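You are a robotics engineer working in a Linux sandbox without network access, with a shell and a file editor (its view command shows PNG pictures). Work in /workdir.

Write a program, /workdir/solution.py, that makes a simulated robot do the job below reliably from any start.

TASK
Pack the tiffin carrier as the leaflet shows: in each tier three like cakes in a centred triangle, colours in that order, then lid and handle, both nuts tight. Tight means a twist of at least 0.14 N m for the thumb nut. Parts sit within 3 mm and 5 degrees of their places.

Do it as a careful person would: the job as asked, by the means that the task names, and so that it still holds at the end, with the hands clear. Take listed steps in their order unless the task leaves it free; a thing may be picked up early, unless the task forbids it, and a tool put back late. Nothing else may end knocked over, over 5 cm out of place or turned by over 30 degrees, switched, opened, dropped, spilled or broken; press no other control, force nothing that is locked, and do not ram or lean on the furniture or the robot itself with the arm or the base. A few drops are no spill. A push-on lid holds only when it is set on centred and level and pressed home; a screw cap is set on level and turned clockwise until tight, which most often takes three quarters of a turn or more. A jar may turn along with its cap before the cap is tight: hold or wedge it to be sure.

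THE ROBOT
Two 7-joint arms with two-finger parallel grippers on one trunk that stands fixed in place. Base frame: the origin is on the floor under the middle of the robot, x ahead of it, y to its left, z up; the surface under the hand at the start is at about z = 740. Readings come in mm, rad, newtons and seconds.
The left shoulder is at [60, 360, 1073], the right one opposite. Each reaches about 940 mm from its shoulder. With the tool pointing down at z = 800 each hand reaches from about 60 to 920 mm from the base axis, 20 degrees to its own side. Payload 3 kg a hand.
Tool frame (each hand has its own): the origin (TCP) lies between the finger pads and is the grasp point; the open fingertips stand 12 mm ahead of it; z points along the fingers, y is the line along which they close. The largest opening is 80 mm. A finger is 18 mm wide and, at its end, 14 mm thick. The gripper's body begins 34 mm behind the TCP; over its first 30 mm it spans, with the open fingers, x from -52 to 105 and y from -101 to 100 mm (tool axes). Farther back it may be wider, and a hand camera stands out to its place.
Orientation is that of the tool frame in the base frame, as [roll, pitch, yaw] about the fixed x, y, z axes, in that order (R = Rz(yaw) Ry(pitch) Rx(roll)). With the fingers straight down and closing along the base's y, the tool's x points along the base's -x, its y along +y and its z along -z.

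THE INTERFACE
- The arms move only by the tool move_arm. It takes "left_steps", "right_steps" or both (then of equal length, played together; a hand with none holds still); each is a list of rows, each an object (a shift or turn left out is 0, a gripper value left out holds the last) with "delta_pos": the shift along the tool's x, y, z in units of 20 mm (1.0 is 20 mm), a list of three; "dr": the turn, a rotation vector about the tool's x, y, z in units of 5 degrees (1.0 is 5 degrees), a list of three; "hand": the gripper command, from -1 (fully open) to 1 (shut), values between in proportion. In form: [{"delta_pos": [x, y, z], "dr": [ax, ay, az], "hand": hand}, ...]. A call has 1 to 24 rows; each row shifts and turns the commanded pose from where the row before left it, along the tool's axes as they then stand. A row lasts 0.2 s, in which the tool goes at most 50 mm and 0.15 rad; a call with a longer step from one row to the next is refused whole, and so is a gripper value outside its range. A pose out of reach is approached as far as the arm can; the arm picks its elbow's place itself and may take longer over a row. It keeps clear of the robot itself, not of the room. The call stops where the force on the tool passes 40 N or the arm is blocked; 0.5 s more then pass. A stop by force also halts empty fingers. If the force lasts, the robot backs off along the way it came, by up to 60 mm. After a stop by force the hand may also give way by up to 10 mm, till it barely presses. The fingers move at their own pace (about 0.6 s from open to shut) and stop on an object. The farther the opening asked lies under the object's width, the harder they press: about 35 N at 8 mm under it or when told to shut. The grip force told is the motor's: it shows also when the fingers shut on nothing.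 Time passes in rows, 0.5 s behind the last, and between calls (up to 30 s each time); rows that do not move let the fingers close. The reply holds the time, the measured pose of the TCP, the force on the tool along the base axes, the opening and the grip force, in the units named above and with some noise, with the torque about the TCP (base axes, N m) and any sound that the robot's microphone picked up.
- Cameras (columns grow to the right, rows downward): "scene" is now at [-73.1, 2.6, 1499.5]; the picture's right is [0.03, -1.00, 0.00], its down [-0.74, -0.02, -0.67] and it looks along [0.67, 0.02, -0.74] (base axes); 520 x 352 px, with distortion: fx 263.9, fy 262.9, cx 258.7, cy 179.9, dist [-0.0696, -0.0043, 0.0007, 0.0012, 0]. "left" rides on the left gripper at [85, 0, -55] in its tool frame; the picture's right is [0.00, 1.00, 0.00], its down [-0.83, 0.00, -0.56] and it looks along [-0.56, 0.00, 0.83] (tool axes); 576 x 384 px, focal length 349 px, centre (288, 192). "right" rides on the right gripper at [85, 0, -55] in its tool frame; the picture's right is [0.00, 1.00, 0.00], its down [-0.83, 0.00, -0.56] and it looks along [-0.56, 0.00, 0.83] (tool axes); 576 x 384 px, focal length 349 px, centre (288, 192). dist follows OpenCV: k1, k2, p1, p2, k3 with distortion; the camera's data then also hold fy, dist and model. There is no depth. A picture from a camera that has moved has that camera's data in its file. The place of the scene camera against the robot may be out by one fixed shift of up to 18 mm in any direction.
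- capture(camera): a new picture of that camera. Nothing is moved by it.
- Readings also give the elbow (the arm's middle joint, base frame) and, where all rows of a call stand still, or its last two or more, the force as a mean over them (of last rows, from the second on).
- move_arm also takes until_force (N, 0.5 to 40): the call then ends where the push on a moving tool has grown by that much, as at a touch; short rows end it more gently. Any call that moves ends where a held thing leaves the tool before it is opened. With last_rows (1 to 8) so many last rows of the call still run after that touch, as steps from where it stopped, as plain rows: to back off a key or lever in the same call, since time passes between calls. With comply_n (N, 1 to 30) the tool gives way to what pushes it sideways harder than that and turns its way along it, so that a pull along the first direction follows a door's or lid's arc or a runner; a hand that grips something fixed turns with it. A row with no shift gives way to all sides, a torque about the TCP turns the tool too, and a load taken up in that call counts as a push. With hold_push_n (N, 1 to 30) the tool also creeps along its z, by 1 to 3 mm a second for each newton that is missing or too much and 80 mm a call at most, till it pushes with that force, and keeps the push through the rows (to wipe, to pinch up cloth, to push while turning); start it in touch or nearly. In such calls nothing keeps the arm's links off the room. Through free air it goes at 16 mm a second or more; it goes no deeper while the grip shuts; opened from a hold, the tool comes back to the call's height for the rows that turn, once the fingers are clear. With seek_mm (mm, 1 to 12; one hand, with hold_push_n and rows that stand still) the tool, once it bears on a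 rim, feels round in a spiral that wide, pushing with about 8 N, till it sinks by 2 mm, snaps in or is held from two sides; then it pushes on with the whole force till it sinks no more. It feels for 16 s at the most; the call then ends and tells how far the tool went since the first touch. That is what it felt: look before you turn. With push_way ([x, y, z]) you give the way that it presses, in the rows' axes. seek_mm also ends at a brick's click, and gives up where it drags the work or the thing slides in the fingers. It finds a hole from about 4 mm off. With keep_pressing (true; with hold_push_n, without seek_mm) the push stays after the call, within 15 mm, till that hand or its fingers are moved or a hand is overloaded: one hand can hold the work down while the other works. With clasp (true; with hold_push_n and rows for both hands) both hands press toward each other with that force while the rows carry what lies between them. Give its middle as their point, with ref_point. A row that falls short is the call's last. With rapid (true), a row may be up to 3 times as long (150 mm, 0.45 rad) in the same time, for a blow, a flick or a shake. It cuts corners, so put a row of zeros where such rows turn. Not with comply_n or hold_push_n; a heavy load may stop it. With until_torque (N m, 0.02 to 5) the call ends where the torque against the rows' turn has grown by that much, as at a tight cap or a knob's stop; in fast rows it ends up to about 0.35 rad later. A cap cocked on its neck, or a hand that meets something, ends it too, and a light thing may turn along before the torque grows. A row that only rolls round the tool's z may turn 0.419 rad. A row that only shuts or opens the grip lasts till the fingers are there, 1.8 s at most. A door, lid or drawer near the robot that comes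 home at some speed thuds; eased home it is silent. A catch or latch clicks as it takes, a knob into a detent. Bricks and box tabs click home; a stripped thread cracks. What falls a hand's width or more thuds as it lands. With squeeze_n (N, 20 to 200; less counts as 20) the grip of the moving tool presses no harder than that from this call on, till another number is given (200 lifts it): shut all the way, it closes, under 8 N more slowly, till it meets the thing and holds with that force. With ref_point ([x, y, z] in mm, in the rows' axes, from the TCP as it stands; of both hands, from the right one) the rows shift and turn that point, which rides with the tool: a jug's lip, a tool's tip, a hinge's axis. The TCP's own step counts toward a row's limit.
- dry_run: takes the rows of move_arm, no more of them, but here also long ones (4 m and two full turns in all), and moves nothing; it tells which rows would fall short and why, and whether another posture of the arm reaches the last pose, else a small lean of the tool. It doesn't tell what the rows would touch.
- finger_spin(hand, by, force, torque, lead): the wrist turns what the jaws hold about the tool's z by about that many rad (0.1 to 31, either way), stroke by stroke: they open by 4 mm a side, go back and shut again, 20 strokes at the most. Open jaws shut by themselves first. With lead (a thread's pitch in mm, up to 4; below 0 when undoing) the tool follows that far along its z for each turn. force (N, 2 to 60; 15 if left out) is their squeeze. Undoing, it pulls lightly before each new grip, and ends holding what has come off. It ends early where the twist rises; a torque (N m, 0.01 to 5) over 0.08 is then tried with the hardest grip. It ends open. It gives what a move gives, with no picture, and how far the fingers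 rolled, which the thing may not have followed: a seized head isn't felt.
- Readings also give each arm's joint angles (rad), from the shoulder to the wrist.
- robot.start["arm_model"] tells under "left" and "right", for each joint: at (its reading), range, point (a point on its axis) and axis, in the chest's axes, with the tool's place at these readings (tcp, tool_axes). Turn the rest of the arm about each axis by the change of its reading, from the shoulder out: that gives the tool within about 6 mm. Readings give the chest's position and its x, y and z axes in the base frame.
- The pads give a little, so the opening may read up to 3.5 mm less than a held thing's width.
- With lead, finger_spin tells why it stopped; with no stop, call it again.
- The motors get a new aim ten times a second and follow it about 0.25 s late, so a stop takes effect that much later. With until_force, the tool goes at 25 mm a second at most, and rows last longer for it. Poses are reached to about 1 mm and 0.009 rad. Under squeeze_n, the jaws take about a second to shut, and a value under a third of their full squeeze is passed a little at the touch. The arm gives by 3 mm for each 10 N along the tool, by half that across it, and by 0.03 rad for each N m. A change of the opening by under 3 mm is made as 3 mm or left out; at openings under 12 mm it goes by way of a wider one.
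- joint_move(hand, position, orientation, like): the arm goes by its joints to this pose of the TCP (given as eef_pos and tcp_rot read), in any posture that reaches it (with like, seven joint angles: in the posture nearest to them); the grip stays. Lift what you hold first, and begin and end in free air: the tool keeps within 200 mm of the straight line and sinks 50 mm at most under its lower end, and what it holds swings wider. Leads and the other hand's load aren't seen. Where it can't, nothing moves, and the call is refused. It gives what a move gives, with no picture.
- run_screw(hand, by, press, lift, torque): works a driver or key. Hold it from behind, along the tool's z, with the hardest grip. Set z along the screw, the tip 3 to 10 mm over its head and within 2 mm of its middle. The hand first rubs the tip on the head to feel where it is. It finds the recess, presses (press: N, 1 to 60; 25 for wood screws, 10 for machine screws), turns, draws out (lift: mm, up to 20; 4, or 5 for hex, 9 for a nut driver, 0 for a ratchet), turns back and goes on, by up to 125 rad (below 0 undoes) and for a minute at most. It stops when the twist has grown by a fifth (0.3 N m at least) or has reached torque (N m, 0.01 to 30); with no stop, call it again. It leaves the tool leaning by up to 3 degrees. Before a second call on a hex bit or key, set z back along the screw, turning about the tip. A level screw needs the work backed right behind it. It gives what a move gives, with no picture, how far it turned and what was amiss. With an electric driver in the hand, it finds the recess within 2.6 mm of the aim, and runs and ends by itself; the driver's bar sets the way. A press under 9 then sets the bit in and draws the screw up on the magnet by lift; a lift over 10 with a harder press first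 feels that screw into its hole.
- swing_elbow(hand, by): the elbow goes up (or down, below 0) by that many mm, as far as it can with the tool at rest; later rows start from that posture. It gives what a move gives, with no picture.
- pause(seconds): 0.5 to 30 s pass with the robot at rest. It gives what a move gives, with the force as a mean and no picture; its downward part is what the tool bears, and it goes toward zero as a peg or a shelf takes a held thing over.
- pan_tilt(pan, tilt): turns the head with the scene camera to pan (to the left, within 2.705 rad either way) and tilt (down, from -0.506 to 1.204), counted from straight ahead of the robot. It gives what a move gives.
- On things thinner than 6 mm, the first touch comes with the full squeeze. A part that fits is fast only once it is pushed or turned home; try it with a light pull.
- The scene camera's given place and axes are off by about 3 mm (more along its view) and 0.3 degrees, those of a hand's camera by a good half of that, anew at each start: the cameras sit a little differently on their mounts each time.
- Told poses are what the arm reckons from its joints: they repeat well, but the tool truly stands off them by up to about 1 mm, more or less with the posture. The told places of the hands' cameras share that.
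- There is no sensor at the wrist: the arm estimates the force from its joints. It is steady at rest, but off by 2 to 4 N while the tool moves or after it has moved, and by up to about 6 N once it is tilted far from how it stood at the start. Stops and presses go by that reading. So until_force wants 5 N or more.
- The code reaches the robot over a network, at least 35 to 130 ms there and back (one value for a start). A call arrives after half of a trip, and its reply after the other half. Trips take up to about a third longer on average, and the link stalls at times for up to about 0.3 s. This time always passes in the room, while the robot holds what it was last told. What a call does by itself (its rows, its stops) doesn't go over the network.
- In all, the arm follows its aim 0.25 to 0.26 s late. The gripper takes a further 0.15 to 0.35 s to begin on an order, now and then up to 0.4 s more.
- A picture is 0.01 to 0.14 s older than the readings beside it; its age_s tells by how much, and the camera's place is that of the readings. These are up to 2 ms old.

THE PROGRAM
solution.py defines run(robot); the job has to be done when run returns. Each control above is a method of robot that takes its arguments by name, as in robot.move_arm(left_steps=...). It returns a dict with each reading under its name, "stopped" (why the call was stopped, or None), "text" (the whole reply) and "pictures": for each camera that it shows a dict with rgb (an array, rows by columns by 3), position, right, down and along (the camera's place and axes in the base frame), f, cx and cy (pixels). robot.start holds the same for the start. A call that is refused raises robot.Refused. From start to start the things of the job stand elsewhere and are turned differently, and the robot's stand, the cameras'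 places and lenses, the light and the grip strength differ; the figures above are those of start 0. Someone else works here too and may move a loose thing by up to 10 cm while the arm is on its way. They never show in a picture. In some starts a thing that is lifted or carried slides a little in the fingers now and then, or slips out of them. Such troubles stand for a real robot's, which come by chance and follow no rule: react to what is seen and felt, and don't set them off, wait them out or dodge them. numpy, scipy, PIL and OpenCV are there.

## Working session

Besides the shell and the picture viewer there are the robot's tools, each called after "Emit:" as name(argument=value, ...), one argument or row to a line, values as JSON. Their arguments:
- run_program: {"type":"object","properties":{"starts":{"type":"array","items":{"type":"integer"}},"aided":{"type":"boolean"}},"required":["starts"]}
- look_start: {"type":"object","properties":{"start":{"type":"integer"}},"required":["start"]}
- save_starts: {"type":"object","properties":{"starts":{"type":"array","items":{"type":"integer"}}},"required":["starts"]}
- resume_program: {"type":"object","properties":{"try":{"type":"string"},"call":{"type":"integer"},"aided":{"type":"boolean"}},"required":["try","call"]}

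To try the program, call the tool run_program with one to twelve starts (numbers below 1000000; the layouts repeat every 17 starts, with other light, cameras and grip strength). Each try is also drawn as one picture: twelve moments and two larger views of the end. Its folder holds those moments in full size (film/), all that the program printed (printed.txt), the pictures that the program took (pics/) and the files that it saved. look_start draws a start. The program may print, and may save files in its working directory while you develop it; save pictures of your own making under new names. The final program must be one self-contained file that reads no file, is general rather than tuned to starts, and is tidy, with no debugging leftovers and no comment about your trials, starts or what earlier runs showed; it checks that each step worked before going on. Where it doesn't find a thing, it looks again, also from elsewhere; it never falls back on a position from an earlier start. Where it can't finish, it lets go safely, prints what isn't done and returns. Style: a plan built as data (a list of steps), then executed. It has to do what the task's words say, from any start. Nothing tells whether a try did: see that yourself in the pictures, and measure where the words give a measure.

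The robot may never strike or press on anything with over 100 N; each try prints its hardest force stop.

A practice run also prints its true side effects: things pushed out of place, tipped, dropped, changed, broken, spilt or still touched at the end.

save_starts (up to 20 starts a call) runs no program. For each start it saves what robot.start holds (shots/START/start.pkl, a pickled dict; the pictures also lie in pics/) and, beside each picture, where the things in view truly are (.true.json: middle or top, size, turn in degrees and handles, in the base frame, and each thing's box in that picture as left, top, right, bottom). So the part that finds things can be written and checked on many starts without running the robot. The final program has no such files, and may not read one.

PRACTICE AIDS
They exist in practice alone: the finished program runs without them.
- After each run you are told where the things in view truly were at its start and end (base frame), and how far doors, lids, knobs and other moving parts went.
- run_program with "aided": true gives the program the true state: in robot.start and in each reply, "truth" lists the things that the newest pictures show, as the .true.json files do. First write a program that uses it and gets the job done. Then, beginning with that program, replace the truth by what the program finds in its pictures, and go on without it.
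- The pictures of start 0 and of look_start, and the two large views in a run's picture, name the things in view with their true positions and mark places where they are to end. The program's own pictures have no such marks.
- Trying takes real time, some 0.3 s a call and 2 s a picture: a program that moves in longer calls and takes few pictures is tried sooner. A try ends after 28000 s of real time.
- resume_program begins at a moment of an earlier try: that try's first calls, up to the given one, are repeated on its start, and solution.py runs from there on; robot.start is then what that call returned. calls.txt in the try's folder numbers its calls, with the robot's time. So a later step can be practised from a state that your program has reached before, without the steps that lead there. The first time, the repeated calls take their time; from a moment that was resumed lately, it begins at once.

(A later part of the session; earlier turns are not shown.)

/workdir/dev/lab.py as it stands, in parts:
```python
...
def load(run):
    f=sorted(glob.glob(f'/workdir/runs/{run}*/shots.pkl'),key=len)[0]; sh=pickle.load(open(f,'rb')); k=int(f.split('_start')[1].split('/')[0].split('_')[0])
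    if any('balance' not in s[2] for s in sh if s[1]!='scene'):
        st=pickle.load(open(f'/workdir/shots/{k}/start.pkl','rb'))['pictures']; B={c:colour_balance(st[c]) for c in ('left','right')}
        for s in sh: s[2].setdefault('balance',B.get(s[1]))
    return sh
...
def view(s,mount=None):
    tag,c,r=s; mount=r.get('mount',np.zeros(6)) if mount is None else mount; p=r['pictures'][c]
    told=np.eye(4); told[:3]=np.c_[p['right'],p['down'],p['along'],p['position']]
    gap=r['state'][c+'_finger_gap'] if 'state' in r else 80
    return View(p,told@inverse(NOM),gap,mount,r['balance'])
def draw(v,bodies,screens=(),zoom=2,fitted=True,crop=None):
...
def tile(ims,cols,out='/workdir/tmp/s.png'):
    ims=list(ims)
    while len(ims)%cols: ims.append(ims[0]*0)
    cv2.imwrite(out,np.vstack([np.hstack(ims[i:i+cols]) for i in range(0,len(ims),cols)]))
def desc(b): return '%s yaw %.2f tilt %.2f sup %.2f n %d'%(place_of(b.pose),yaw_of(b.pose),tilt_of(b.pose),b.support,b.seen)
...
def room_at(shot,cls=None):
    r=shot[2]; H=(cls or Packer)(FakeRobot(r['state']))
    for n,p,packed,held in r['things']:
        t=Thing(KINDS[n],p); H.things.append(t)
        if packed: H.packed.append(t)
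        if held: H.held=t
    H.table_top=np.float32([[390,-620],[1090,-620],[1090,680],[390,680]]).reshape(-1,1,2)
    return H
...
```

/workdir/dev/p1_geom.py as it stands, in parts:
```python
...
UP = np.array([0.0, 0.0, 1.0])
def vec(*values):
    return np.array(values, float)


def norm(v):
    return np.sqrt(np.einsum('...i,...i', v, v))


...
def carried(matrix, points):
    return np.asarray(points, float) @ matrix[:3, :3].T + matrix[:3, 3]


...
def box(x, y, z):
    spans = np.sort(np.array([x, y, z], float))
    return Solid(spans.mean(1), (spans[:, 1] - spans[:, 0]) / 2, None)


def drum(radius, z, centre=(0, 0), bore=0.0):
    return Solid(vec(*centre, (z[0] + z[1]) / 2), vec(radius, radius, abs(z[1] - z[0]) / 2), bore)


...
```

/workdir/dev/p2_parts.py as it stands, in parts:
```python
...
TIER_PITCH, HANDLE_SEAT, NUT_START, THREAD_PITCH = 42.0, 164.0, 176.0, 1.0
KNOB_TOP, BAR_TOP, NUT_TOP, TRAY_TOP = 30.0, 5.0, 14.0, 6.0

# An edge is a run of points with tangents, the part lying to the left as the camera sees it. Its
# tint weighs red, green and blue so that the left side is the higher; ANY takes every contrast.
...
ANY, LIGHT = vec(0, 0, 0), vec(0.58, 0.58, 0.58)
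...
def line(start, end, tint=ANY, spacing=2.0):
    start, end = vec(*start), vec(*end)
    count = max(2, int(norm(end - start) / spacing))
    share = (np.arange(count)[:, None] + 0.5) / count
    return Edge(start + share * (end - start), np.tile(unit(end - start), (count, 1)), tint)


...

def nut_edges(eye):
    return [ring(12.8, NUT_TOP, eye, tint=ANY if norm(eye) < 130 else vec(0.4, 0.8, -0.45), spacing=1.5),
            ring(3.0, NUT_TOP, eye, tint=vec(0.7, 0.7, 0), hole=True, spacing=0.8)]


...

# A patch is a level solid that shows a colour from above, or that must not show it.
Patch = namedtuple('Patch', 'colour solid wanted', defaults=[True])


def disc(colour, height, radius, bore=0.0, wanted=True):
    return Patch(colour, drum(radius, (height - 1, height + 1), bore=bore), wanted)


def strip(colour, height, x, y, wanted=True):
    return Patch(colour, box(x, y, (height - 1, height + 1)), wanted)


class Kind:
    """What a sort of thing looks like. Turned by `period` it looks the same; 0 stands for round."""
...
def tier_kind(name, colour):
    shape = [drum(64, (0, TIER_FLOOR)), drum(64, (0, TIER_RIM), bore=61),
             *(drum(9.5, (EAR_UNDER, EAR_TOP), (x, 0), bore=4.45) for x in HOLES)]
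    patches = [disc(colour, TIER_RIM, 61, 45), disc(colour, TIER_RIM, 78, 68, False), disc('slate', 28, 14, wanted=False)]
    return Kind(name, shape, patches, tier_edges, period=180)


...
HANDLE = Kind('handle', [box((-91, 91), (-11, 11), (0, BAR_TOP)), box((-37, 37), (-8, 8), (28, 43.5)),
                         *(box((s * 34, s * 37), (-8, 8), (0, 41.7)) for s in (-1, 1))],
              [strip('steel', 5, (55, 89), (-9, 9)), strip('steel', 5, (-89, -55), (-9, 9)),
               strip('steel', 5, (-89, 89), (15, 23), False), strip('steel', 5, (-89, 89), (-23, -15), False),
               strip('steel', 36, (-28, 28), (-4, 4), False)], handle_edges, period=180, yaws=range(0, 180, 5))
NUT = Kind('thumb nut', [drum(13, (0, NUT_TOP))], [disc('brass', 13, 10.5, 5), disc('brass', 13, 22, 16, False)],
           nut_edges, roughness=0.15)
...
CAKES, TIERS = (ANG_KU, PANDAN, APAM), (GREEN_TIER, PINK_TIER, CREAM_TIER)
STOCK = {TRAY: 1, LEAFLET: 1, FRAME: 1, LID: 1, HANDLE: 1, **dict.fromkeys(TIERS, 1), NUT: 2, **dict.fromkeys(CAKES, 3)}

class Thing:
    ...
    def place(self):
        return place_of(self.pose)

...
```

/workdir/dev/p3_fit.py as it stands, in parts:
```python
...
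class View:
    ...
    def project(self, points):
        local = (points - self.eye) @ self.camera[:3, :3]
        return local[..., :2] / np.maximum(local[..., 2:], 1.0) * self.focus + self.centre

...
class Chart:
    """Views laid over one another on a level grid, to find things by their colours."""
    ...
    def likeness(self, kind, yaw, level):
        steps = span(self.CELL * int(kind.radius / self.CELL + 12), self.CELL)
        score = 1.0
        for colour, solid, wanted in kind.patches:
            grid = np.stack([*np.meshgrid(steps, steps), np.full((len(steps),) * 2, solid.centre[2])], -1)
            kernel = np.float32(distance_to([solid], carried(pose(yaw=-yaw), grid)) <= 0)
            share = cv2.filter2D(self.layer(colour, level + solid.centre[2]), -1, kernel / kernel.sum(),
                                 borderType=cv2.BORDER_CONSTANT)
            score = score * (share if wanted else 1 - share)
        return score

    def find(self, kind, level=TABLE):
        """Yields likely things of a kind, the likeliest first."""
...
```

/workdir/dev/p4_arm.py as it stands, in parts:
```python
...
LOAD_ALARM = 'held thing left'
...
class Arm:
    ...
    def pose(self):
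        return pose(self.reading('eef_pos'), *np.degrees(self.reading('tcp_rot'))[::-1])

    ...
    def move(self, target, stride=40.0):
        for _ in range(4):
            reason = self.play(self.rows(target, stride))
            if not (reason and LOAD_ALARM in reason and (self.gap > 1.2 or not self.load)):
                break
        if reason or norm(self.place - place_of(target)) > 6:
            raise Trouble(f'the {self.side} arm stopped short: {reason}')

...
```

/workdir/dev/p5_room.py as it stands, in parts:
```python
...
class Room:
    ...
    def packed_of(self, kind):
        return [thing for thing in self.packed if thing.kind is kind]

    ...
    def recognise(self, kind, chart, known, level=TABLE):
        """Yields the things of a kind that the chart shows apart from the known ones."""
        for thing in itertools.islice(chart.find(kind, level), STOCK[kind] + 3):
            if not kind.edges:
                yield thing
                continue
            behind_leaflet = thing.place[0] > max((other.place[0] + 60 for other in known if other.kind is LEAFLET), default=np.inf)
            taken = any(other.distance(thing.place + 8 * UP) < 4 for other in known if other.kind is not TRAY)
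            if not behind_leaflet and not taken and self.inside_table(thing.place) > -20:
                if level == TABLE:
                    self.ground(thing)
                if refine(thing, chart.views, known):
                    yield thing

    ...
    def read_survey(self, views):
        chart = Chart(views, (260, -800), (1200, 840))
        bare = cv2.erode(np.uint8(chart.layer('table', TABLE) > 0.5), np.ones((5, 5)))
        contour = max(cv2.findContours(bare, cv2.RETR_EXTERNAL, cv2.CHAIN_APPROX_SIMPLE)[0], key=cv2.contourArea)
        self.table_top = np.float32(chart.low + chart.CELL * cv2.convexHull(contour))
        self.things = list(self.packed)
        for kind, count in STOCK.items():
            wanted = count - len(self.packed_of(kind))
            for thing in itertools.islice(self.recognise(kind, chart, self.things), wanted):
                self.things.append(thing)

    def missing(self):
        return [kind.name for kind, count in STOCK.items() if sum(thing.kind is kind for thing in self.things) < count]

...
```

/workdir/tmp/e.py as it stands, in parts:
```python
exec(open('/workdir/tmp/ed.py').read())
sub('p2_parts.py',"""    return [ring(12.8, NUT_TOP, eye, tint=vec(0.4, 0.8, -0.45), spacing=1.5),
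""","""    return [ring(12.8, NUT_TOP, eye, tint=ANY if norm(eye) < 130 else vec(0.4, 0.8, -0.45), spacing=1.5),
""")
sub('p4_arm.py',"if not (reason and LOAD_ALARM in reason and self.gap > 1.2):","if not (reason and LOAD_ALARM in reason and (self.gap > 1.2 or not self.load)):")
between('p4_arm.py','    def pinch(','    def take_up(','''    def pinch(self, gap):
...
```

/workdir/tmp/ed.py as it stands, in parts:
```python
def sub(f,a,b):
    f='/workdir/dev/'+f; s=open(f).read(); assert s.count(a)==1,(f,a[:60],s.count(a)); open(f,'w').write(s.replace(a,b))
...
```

```bash
cd /workdir && grep -n -B8 -A14 "TROUBLE" runs/055_start58/notes.txt | cut -c1-200; grep -n -B6 -A8 "TROUBLE" runs/055_start25/notes.txt | cut -c1-200
```

```text
268-[102] 765s r under gap 52.1 grip 0.0 Fz 1.8 yellow cake [ 498.08 -398.93  745.99] yaw -0.0 in hand [ 0.55  0.17 72.51] tilt 0.0 sup 1.00/132
269-        yellow cake [ 498.45 -398.62  745.8 ] yaw 0.0 in hand [ 0.07  0.17 72.7 ] tilt 0.0 sup 1.00/72
270-[102] 774s r taken gap 33.4 grip 1.5 Fz 1.2 yellow cake [ 498.19 -398.83  745.81] yaw 0.0 in hand [-0.22 -0.05 21.79] tilt 0.0 sup 1.00/132
271-        4.13
272-[104] 802s r under gap 52.1 grip 0.2 Fz 2.3 yellow cake [439.64 -20.28 739.95] yaw -0.0 in hand [-0.4  -0.57 72.45] tilt 0.0 sup 1.00/132
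273-        yellow cake [439.82 -20.07 739.67] yaw -0.0 in hand [-0.61 -0.75 72.73] tilt 0.0 sup 1.00/72
274-[105] 811s r taken gap 33.4 grip 0.0 Fz 0.7 yellow cake [439.77 -20.14 740.  ] yaw -0.0 in hand [-0.11  0.35 21.7 ] tilt 0.0 sup 1.00/132
275-        22.76
276:TROUBLE 812.8 the yellow cake is not in the hand
277-[120] 880s l carrier gap 79.4 grip 0.0 Fz 0.3 frame [667.5   35.28 739.71] yaw -3.1  tilt 0.0 sup 0.87/347
278-        cream tier [668.55  34.84 831.37] yaw -3.3  tilt 0.0 sup 0.98/740
279-[122] 888s l carrier gap 79.4 grip 0.0 Fz 2.1 frame [667.4   35.35 739.77] yaw -3.1  tilt 0.1 sup 0.88/352
280-        cream tier [668.51  34.87 831.42] yaw -3.3  tilt 0.1 sup 0.98/741
281-        yellow cake [644.49  23.44 839.37] yaw -3.2  tilt 0.0 sup 0.98/118
282-        yellow cake [690.24  20.37 839.37] yaw -3.3  tilt 0.0 sup 0.99/123
283-[122] 888s l fill gap 79.4 grip 0.0 Fz 2.1 yellow cake
284-        [[-23.3, -12.8, 7.9], [22.5, -13.2, 7.9]]
285-        0
286-[124] 902s r under gap 52.1 grip 0.0 Fz 0.7 yellow cake [440.59 -20.63 739.94] yaw -0.0 in hand [-0.22 -0.26 72.46] tilt 0.0 sup 1.00/163
287-        yellow cake [440.79 -20.44 739.62] yaw -0.0 in hand [-0.41 -0.46 72.79] tilt 0.0 sup 1.00/72
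288-[124] 911s r taken gap 34.0 grip 0.8 Fz 0.1 yellow cake [440.73 -20.49 740.  ] yaw -0.0 in hand [ 0.29 -0.   21.5 ] tilt 0.0 sup 1.00/163
289-        26.09
290-[126] 918s r sight gap 34.0 grip 0.2 Fz 0.8 yellow cake [670.31  60.82 938.2 ] yaw -3.2 in hand [ 0.29  0.   21.5 ] tilt 0.0 sup 1.00/163
104-[51] 392s l carrier gap 79.9 grip 0.1 Fz -0.6 frame [649.29 -12.   740.39] yaw -91.4  tilt 0.1 sup 0.94/522
105-        green tier [650.58 -11.84 748.29] yaw -91.6  tilt 0.0 sup 0.97/729
106-[53] 401s r under gap 26.5 grip 0.1 Fz -1.0 pink tier [ 806.39 -217.67  740.52] yaw -28.3 in hand [-0.05 62.21 87.2 ] tilt 0.0 sup 0.98/1009
107-        pink tier [ 806.03 -217.25  740.75] yaw -28.3 in hand [ 0.51 62.15 86.97] tilt 0.1 sup 0.98/255
108-[53] 407s r taken gap 2.7 grip 21.0 Fz -1.4 pink tier [ 806.12 -217.41  740.  ] yaw -28.3 in hand [-0.39 62.9  36.9 ] tilt 0.1 sup 0.98/1009
109-        9.07
110:TROUBLE 410.4 the right arm stopped short: stopped in row 6 (right hand): the held thing left the tool; the commanded pose is now the measured one
111-[65] 459s l carrier gap 79.9 grip 0.1 Fz -0.5 frame [649.18 -11.87 740.58] yaw -91.4  tilt 0.1 sup 0.94/520
112-        green tier [650.58 -11.64 748.46] yaw -91.6  tilt 0.0 sup 0.97/726
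113-[65] 459s l fill gap 79.9 grip 0.1 Fz -0.5 pink tier
114-        []
115-        0
116-[67] 467s l carrier gap 79.9 grip 0.0 Fz -0.4 frame [649.08 -12.17 740.74] yaw -91.4  tilt 0.2 sup 0.95/530
117-        green tier [650.62 -11.77 748.53] yaw -91.5  tilt 0.0 sup 0.97/727
118-[69] 479s r under gap 26.2 grip 0.0 Fz 0.1 pink tier [ 755.32 -253.45  740.51] yaw -30.6 in hand [ 0.09 62.86 86.32] tilt 0.0 sup 0.99/1082
```

```bash
cd /workdir && cat > tmp/t70.py <<'E'
exec(open('/workdir/dev/lab.py').read())
for run,rng in (('055_start35',range(115,125)),('055_start36',range(136,146))):
    sh=load(run); ims=[]
    for i in rng:
        T=[t for t in sh[i][2].get('truth',[]) if 'handle' in t['name']]
        if T:
            t=T[0]; v=view(sh[i]); print(run,i,sh[i][1],{k:x for k,x in t.items() if k!='box'})
            uv=v.project(vec(*t['centre']))
            M=np.array([[1,0,130-uv[0]],[0,1,130-uv[1]]])*2
            ims.append(cv2.warpAffine(np.clip(v.rgb[...,::-1],0,255).astype(np.uint8),M,(520,520),flags=cv2.INTER_CUBIC)[::-1,::-1].copy())
    globals()['I'+run[-2:]]=ims
tile(I35[:3]+I36[:3],3)
E
python3 tmp/t70.py
```

```text
055_start35 115 left {'name': 'tiffin handle', 'centre': [486.0, 35.0, 750.0], 'size': [182.0, 22.0, 44.0], 'yaw': -83.0, 'tilt': 94, 'foot_top_z': [737.0, 762.0]}
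055_start35 116 left {'name': 'tiffin handle', 'centre': [486.0, 35.0, 750.0], 'size': [182.0, 22.0, 44.0], 'yaw': -83.0, 'tilt': 94, 'foot_top_z': [737.0, 762.0]}
055_start35 117 left {'name': 'tiffin handle', 'centre': [486.0, 35.0, 750.0], 'size': [182.0, 22.0, 44.0], 'yaw': -83.0, 'tilt': 94, 'foot_top_z': [737.0, 762.0]}
055_start35 118 left {'name': 'tiffin handle', 'centre': [486.0, 35.0, 750.0], 'size': [182.0, 22.0, 44.0], 'yaw': -83.0, 'tilt': 94, 'foot_top_z': [737.0, 762.0]}
055_start35 119 right {'name': 'tiffin handle', 'centre': [486.0, 35.0, 750.0], 'size': [182.0, 22.0, 44.0], 'yaw': -83.0, 'tilt': 94, 'foot_top_z': [737.0, 762.0]}
055_start35 120 right {'name': 'tiffin handle', 'centre': [486.0, 35.0, 750.0], 'size': [182.0, 22.0, 44.0], 'yaw': -83.0, 'tilt': 94, 'foot_top_z': [737.0, 762.0]}
055_start35 121 right {'name': 'tiffin handle', 'centre': [486.0, 35.0, 750.0], 'size': [182.0, 22.0, 44.0], 'yaw': -83.0, 'tilt': 94, 'foot_top_z': [737.0, 762.0]}
055_start35 122 right {'name': 'tiffin handle', 'centre': [486.0, 35.0, 750.0], 'size': [182.0, 22.0, 44.0], 'yaw': -83.0, 'tilt': 94, 'foot_top_z': [737.0, 762.0]}
055_start35 123 left {'name': 'tiffin handle', 'centre': [486.0, 35.0, 750.0], 'size': [182.0, 22.0, 44.0], 'yaw': -83.0, 'tilt': 94, 'foot_top_z': [737.0, 762.0]}
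055_start35 124 left {'name': 'tiffin handle', 'centre': [486.0, 35.0, 750.0], 'size': [182.0, 22.0, 44.0], 'yaw': -83.0, 'tilt': 94, 'foot_top_z': [737.0, 762.0]}
055_start36 136 left {'name': 'tiffin handle', 'centre': [710.0, 422.0, 750.0], 'size': [182.0, 22.0, 44.0], 'yaw': -94.0, 'tilt': 94, 'foot_top_z': [737.0, 762.0]}
055_start36 137 left {'name': 'tiffin handle', 'centre': [710.0, 422.0, 750.0], 'size': [182.0, 22.0, 44.0], 'yaw': -94.0, 'tilt': 94, 'foot_top_z': [737.0, 762.0]}
055_start36 138 left {'name': 'tiffin handle', 'centre': [710.0, 422.0, 750.0], 'size': [182.0, 22.0, 44.0], 'yaw': -94.0, 'tilt': 94, 'foot_top_z': [737.0, 762.0]}
055_start36 139 left {'name': 'tiffin handle', 'centre': [710.0, 422.0, 750.0], 'size': [182.0, 22.0, 44.0], 'yaw': -94.0, 'tilt': 94, 'foot_top_z': [737.0, 762.0]}
055_start36 140 right {'name': 'tiffin handle', 'centre': [710.0, 422.0, 750.0], 'size': [182.0, 22.0, 44.0], 'yaw': -94.0, 'tilt': 94, 'foot_top_z': [737.0, 762.0]}
055_start36 141 right {'name': 'tiffin handle', 'centre': [710.0, 422.0, 750.0], 'size': [182.0, 22.0, 44.0], 'yaw': -94.0, 'tilt': 94, 'foot_top_z': [737.0, 762.0]}
055_start36 142 right {'name': 'tiffin handle', 'centre': [710.0, 422.0, 750.0], 'size': [182.0, 22.0, 44.0], 'yaw': -94.0, 'tilt': 94, 'foot_top_z': [737.0, 762.0]}
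055_start36 143 right {'name': 'tiffin handle', 'centre': [710.0, 422.0, 750.0], 'size': [182.0, 22.0, 44.0], 'yaw': -94.0, 'tilt': 94, 'foot_top_z': [737.0, 762.0]}
055_start36 144 left {'name': 'tiffin handle', 'centre': [710.0, 422.0, 750.0], 'size': [182.0, 22.0, 44.0], 'yaw': -94.0, 'tilt': 94, 'foot_top_z': [737.0, 762.0]}
055_start36 145 left {'name': 'tiffin handle', 'centre': [710.0, 422.0, 750.0], 'size': [182.0, 22.0, 44.0], 'yaw': -94.0, 'tilt': 94, 'foot_top_z': [737.0, 762.0]}
```

View /workdir/tmp/s.png

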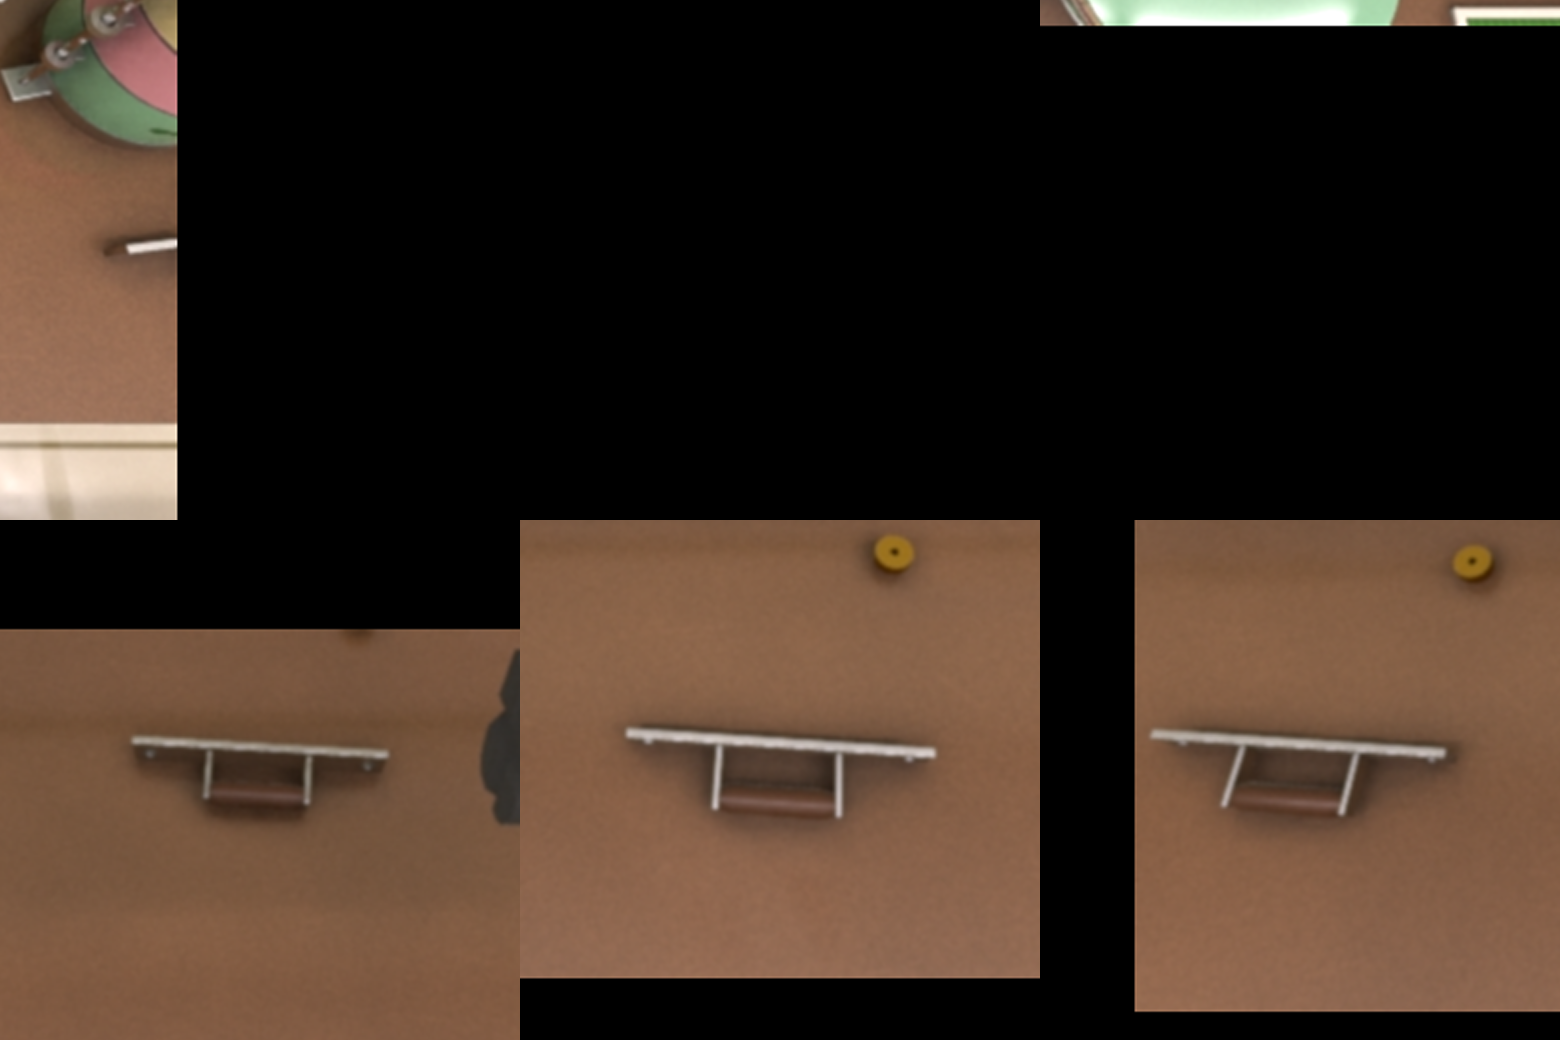

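```bash
cd /workdir && mkdir -p bak/dev_1740 && cp dev/*.py bak/dev_1740/ && cat tmp/ed.py && cat > tmp/e1.py <<'E'
exec(open('/workdir/tmp/ed.py').read())
sub('p2_parts.py','''KNOB_TOP, BAR_TOP, NUT_TOP, TRAY_TOP = 30.0, 5.0, 14.0, 6.0
''','''KNOB_TOP, BAR_TOP, NUT_TOP, TRAY_TOP = 30.0, 5.0, 14.0, 6.0
ON_ITS_SIDE = pose(11.3 * UP, roll=-94)
''')
sub('p2_parts.py','''def nut_edges(eye):''','''def fallen_handle_edges(eye):
    edges = []
    for x, y, z in (((-91, 91), -11, (0, BAR_TOP)), ((-37, -34), -8, (8, 41.7)), ((34, 37), -8, (8, 41.7))):
        corners = carried(ON_ITS_SIDE, [(x[i], y, z[k]) for i, k in ((0, 0), (1, 0), (1, 1), (0, 1), (0, 0))])
        edges += [line(a, b, LIGHT) for a, b in zip(corners, corners[1:])]
    return edges


def nut_edges(eye):''')
sub('p2_parts.py','''# A patch is a level solid that shows a colour from above, or that must not show it.
Patch = namedtuple('Patch', 'colour solid wanted', defaults=[True])


def disc(colour, height, radius, bore=0.0, wanted=True):
    return Patch(colour, drum(radius, (height - 1, height + 1), bore=bore), wanted)


def strip(colour, height, x, y, wanted=True):
    return Patch(colour, box(x, y, (height - 1, height + 1)), wanted)
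''','''# A patch is a level solid of which some share, all or none, shows a colour from above.
Patch = namedtuple('Patch', 'colour solid share')


def disc(colour, height, radius, bore=0.0, share=1.0):
    return Patch(colour, drum(radius, (height - 1, height + 1), bore=bore), share)


def strip(colour, height, x, y, share=1.0):
    return Patch(colour, box(x, y, (height - 1, height + 1)), share)
''')
s=open('/workdir/dev/p2_parts.py').read()
s=s.replace(', False)',', share=0)').replace('wanted=False','share=0'); open('/workdir/dev/p2_parts.py','w').write(s)
sub('p2_parts.py','''NUT = Kind('thumb nut',''','''FALLEN_HANDLE = Kind('handle', [box((-91, 91), (0, 6), (0, 22)), box((-37, 37), (6, 44), (0, 17))],
                     [strip('steel', 22, (-89, 89), (-3, 9), share=0.4), strip('steel', 22, (-89, 89), (-19, -11), share=0),
                      *(strip('steel', 18, (s * 31, s * 40), (12, 41), share=0.25) for s in (-1, 1)),
                      strip('steel', 16, (-27, 27), (14, 44), share=0)], fallen_handle_edges, period=360, yaws=range(0, 360, 5))
NUT = Kind('thumb nut',''')
sub('p2_parts.py','''STOCK = {''','''FALLEN = {HANDLE: [FALLEN_HANDLE]}
STOCK = {''')
sub('p3_fit.py','''        for colour, solid, wanted in kind.patches:''','''        for colour, solid, share in kind.patches:''')
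sub('p3_fit.py','''            share = cv2.filter2D(''','''            shown = cv2.filter2D(''')
sub('p3_fit.py','''(share if wanted else 1 - share)''','''(np.minimum(shown / share, 1) if share else 1 - shown)''')
sub('p4_arm.py','''            if not (reason and LOAD_ALARM in reason and (self.gap > 1.2 or not self.load)):
                break''','''            false_alarm = reason and LOAD_ALARM in reason and (self.holding or not self.load or self.load.kind in CAKES)
            if not false_alarm:
                break''')
sub('p5_room.py','''STOCK[kind] + 3)''','''STOCK.get(kind, 1) + 3)''')
sub('p5_room.py','''            wanted = count - len(self.packed_of(kind))
            for thing in itertools.islice(self.recognise(kind, chart, self.things), wanted):
                self.things.append(thing)''','''            found = itertools.chain(*(self.recognise(look, chart, self.things) for look in (kind, *FALLEN.get(kind, ()))))
            for thing in itertools.islice(found, count - len(self.packed_of(kind))):
                self.things.append(thing)''')
sub('p5_room.py','''        return [kind.name for kind, count in STOCK.items() if sum(thing.kind is kind for thing in self.things) < count]''',
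'''        found = Counter(thing.kind.name for thing in self.things)
        return [kind.name for kind, count in STOCK.items() if found[kind.name] < count]''')
E
python3 tmp/e1.py && cat > tmp/t71.py <<'E'
exec(open('/workdir/dev/lab.py').read())
import time
ims=[]
for run,a in (('055_start35',115),('055_start35',125),('055_start35',135),('055_start36',136),('055_start36',146),('055_start36',156)):
    sh=load(run); H=room_at(sh[a]); V=[view(s) for s in sh[a:a+8]]
    t=time.time(); H.read_survey(V); print(run,a,'%.1fs'%(time.time()-t),H.missing())
    for th in H.things:
        if th.kind.name=='handle':
            print('  ',th.kind is FALLEN_HANDLE,desc(th),th.likeness,carried(th.pose@ON_ITS_SIDE,(0,0,22)))
            v=min(V,key=lambda v:norm(v.eye-th.place)); ims.append(draw(v,[th],crop=450,zoom=3))
    ch=Chart(V,(260,-800),(1200,840)); print('   cands',[(round(float(x.likeness),2),x.place[:2].tolist()) for x in itertools.islice(ch.find(FALLEN_HANDLE),5)])
tile(ims,3)
E
python3 tmp/t71.py
```

```text
def sub(f,a,b):
    f='/workdir/dev/'+f; s=open(f).read(); assert s.count(a)==1,(f,a[:60],s.count(a)); open(f,'w').write(s.replace(a,b))
def between(f,a,z,b):
    f='/workdir/dev/'+f; s=open(f).read(); assert s.count(a)==1,(f,a[:60],s.count(a)); i=s.index(a); j=s.index(z,i+1) if z else len(s); open(f,'w').write(s[:i]+b+s[j:])
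055_start35 115 8.9s []
   True [506.48  36.72 739.93] yaw 97.15 tilt 0.01 sup 1.00 n 511 1.0 [484.71  33.99 749.69]
   cands [(1.0, [502.0, 32.0]), (0.97, [1070.0, 522.0]), (0.9, [778.0, -762.0]), (0.86, [812.0, -590.0]), (0.82, [866.0, -96.0])]
055_start35 125 8.5s []
   True [506.16  37.72 739.82] yaw 96.94 tilt 0.01 sup 0.99 n 757 0.88936085 [484.37  35.07 749.58]
   cands [(1.0, [1108.0, -52.0]), (1.0, [1110.0, 506.0]), (0.89, [502.0, 36.0]), (0.83, [1110.0, 186.0]), (0.8, [1032.0, 320.0])]
055_start35 135 8.2s ['thumb nut']
   True [506.34  37.57 739.82] yaw 96.92 tilt 0.01 sup 0.99 n 756 0.9435231 [484.55  34.92 749.58]
   cands [(0.94, [500.0, 38.0]), (0.93, [406.0, -230.0]), (0.93, [860.0, 762.0]), (0.87, [864.0, -110.0]), (0.86, [1198.0, -62.0])]
055_start36 136 7.8s []
   True [731.8  421.41 740.04] yaw 86.03 tilt 0.01 sup 1.00 n 765 1.0 [709.91 422.93 749.81]
   cands [(1.0, [728.0, 418.0]), (1.0, [1192.0, 460.0]), (0.89, [796.0, -768.0]), (0.82, [820.0, 644.0]), (0.82, [832.0, -634.0])]
055_start36 146 7.8s []
   True [731.65 421.59 740.01] yaw 85.99 tilt 0.02 sup 1.00 n 767 1.0 [709.75 423.12 749.76]
   cands [(1.0, [1114.0, -40.0]), (1.0, [728.0, 418.0]), (1.0, [1110.0, 450.0]), (0.97, [1132.0, 608.0]), (0.93, [840.0, -668.0])]
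055_start36 156 7.1s []
   True [731.78 421.08 740.03] yaw 86.03 tilt 0.01 sup 0.99 n 659 1.0 [709.89 422.6  749.8 ]
   cands [(1.0, [460.0, -292.0]), (1.0, [734.0, 416.0]), (0.99, [1188.0, 480.0]), (0.94, [1014.0, -202.0]), (0.9, [834.0, 802.0])]Traceback (most recent call last):
  File "/workdir/tmp/t71.py", line 12, in <module>
    tile(ims,3)
    ~~~~^^^^^^^
  File "<string>", line 36, in tile
    return _nx.concatenate(arrs, 1, dtype=dtype, casting=casting)
           ~~~~~~~~~~~~~~~^^^^^^^^^^^^^^^^^^^^^^^^^^^^^^^^^^^^^^^
ValueError: all the input array dimensions except for the concatenation axis must match exactly, but along dimension 0, the array at index 0 has size 1152 and the array at index 1 has size 450
```

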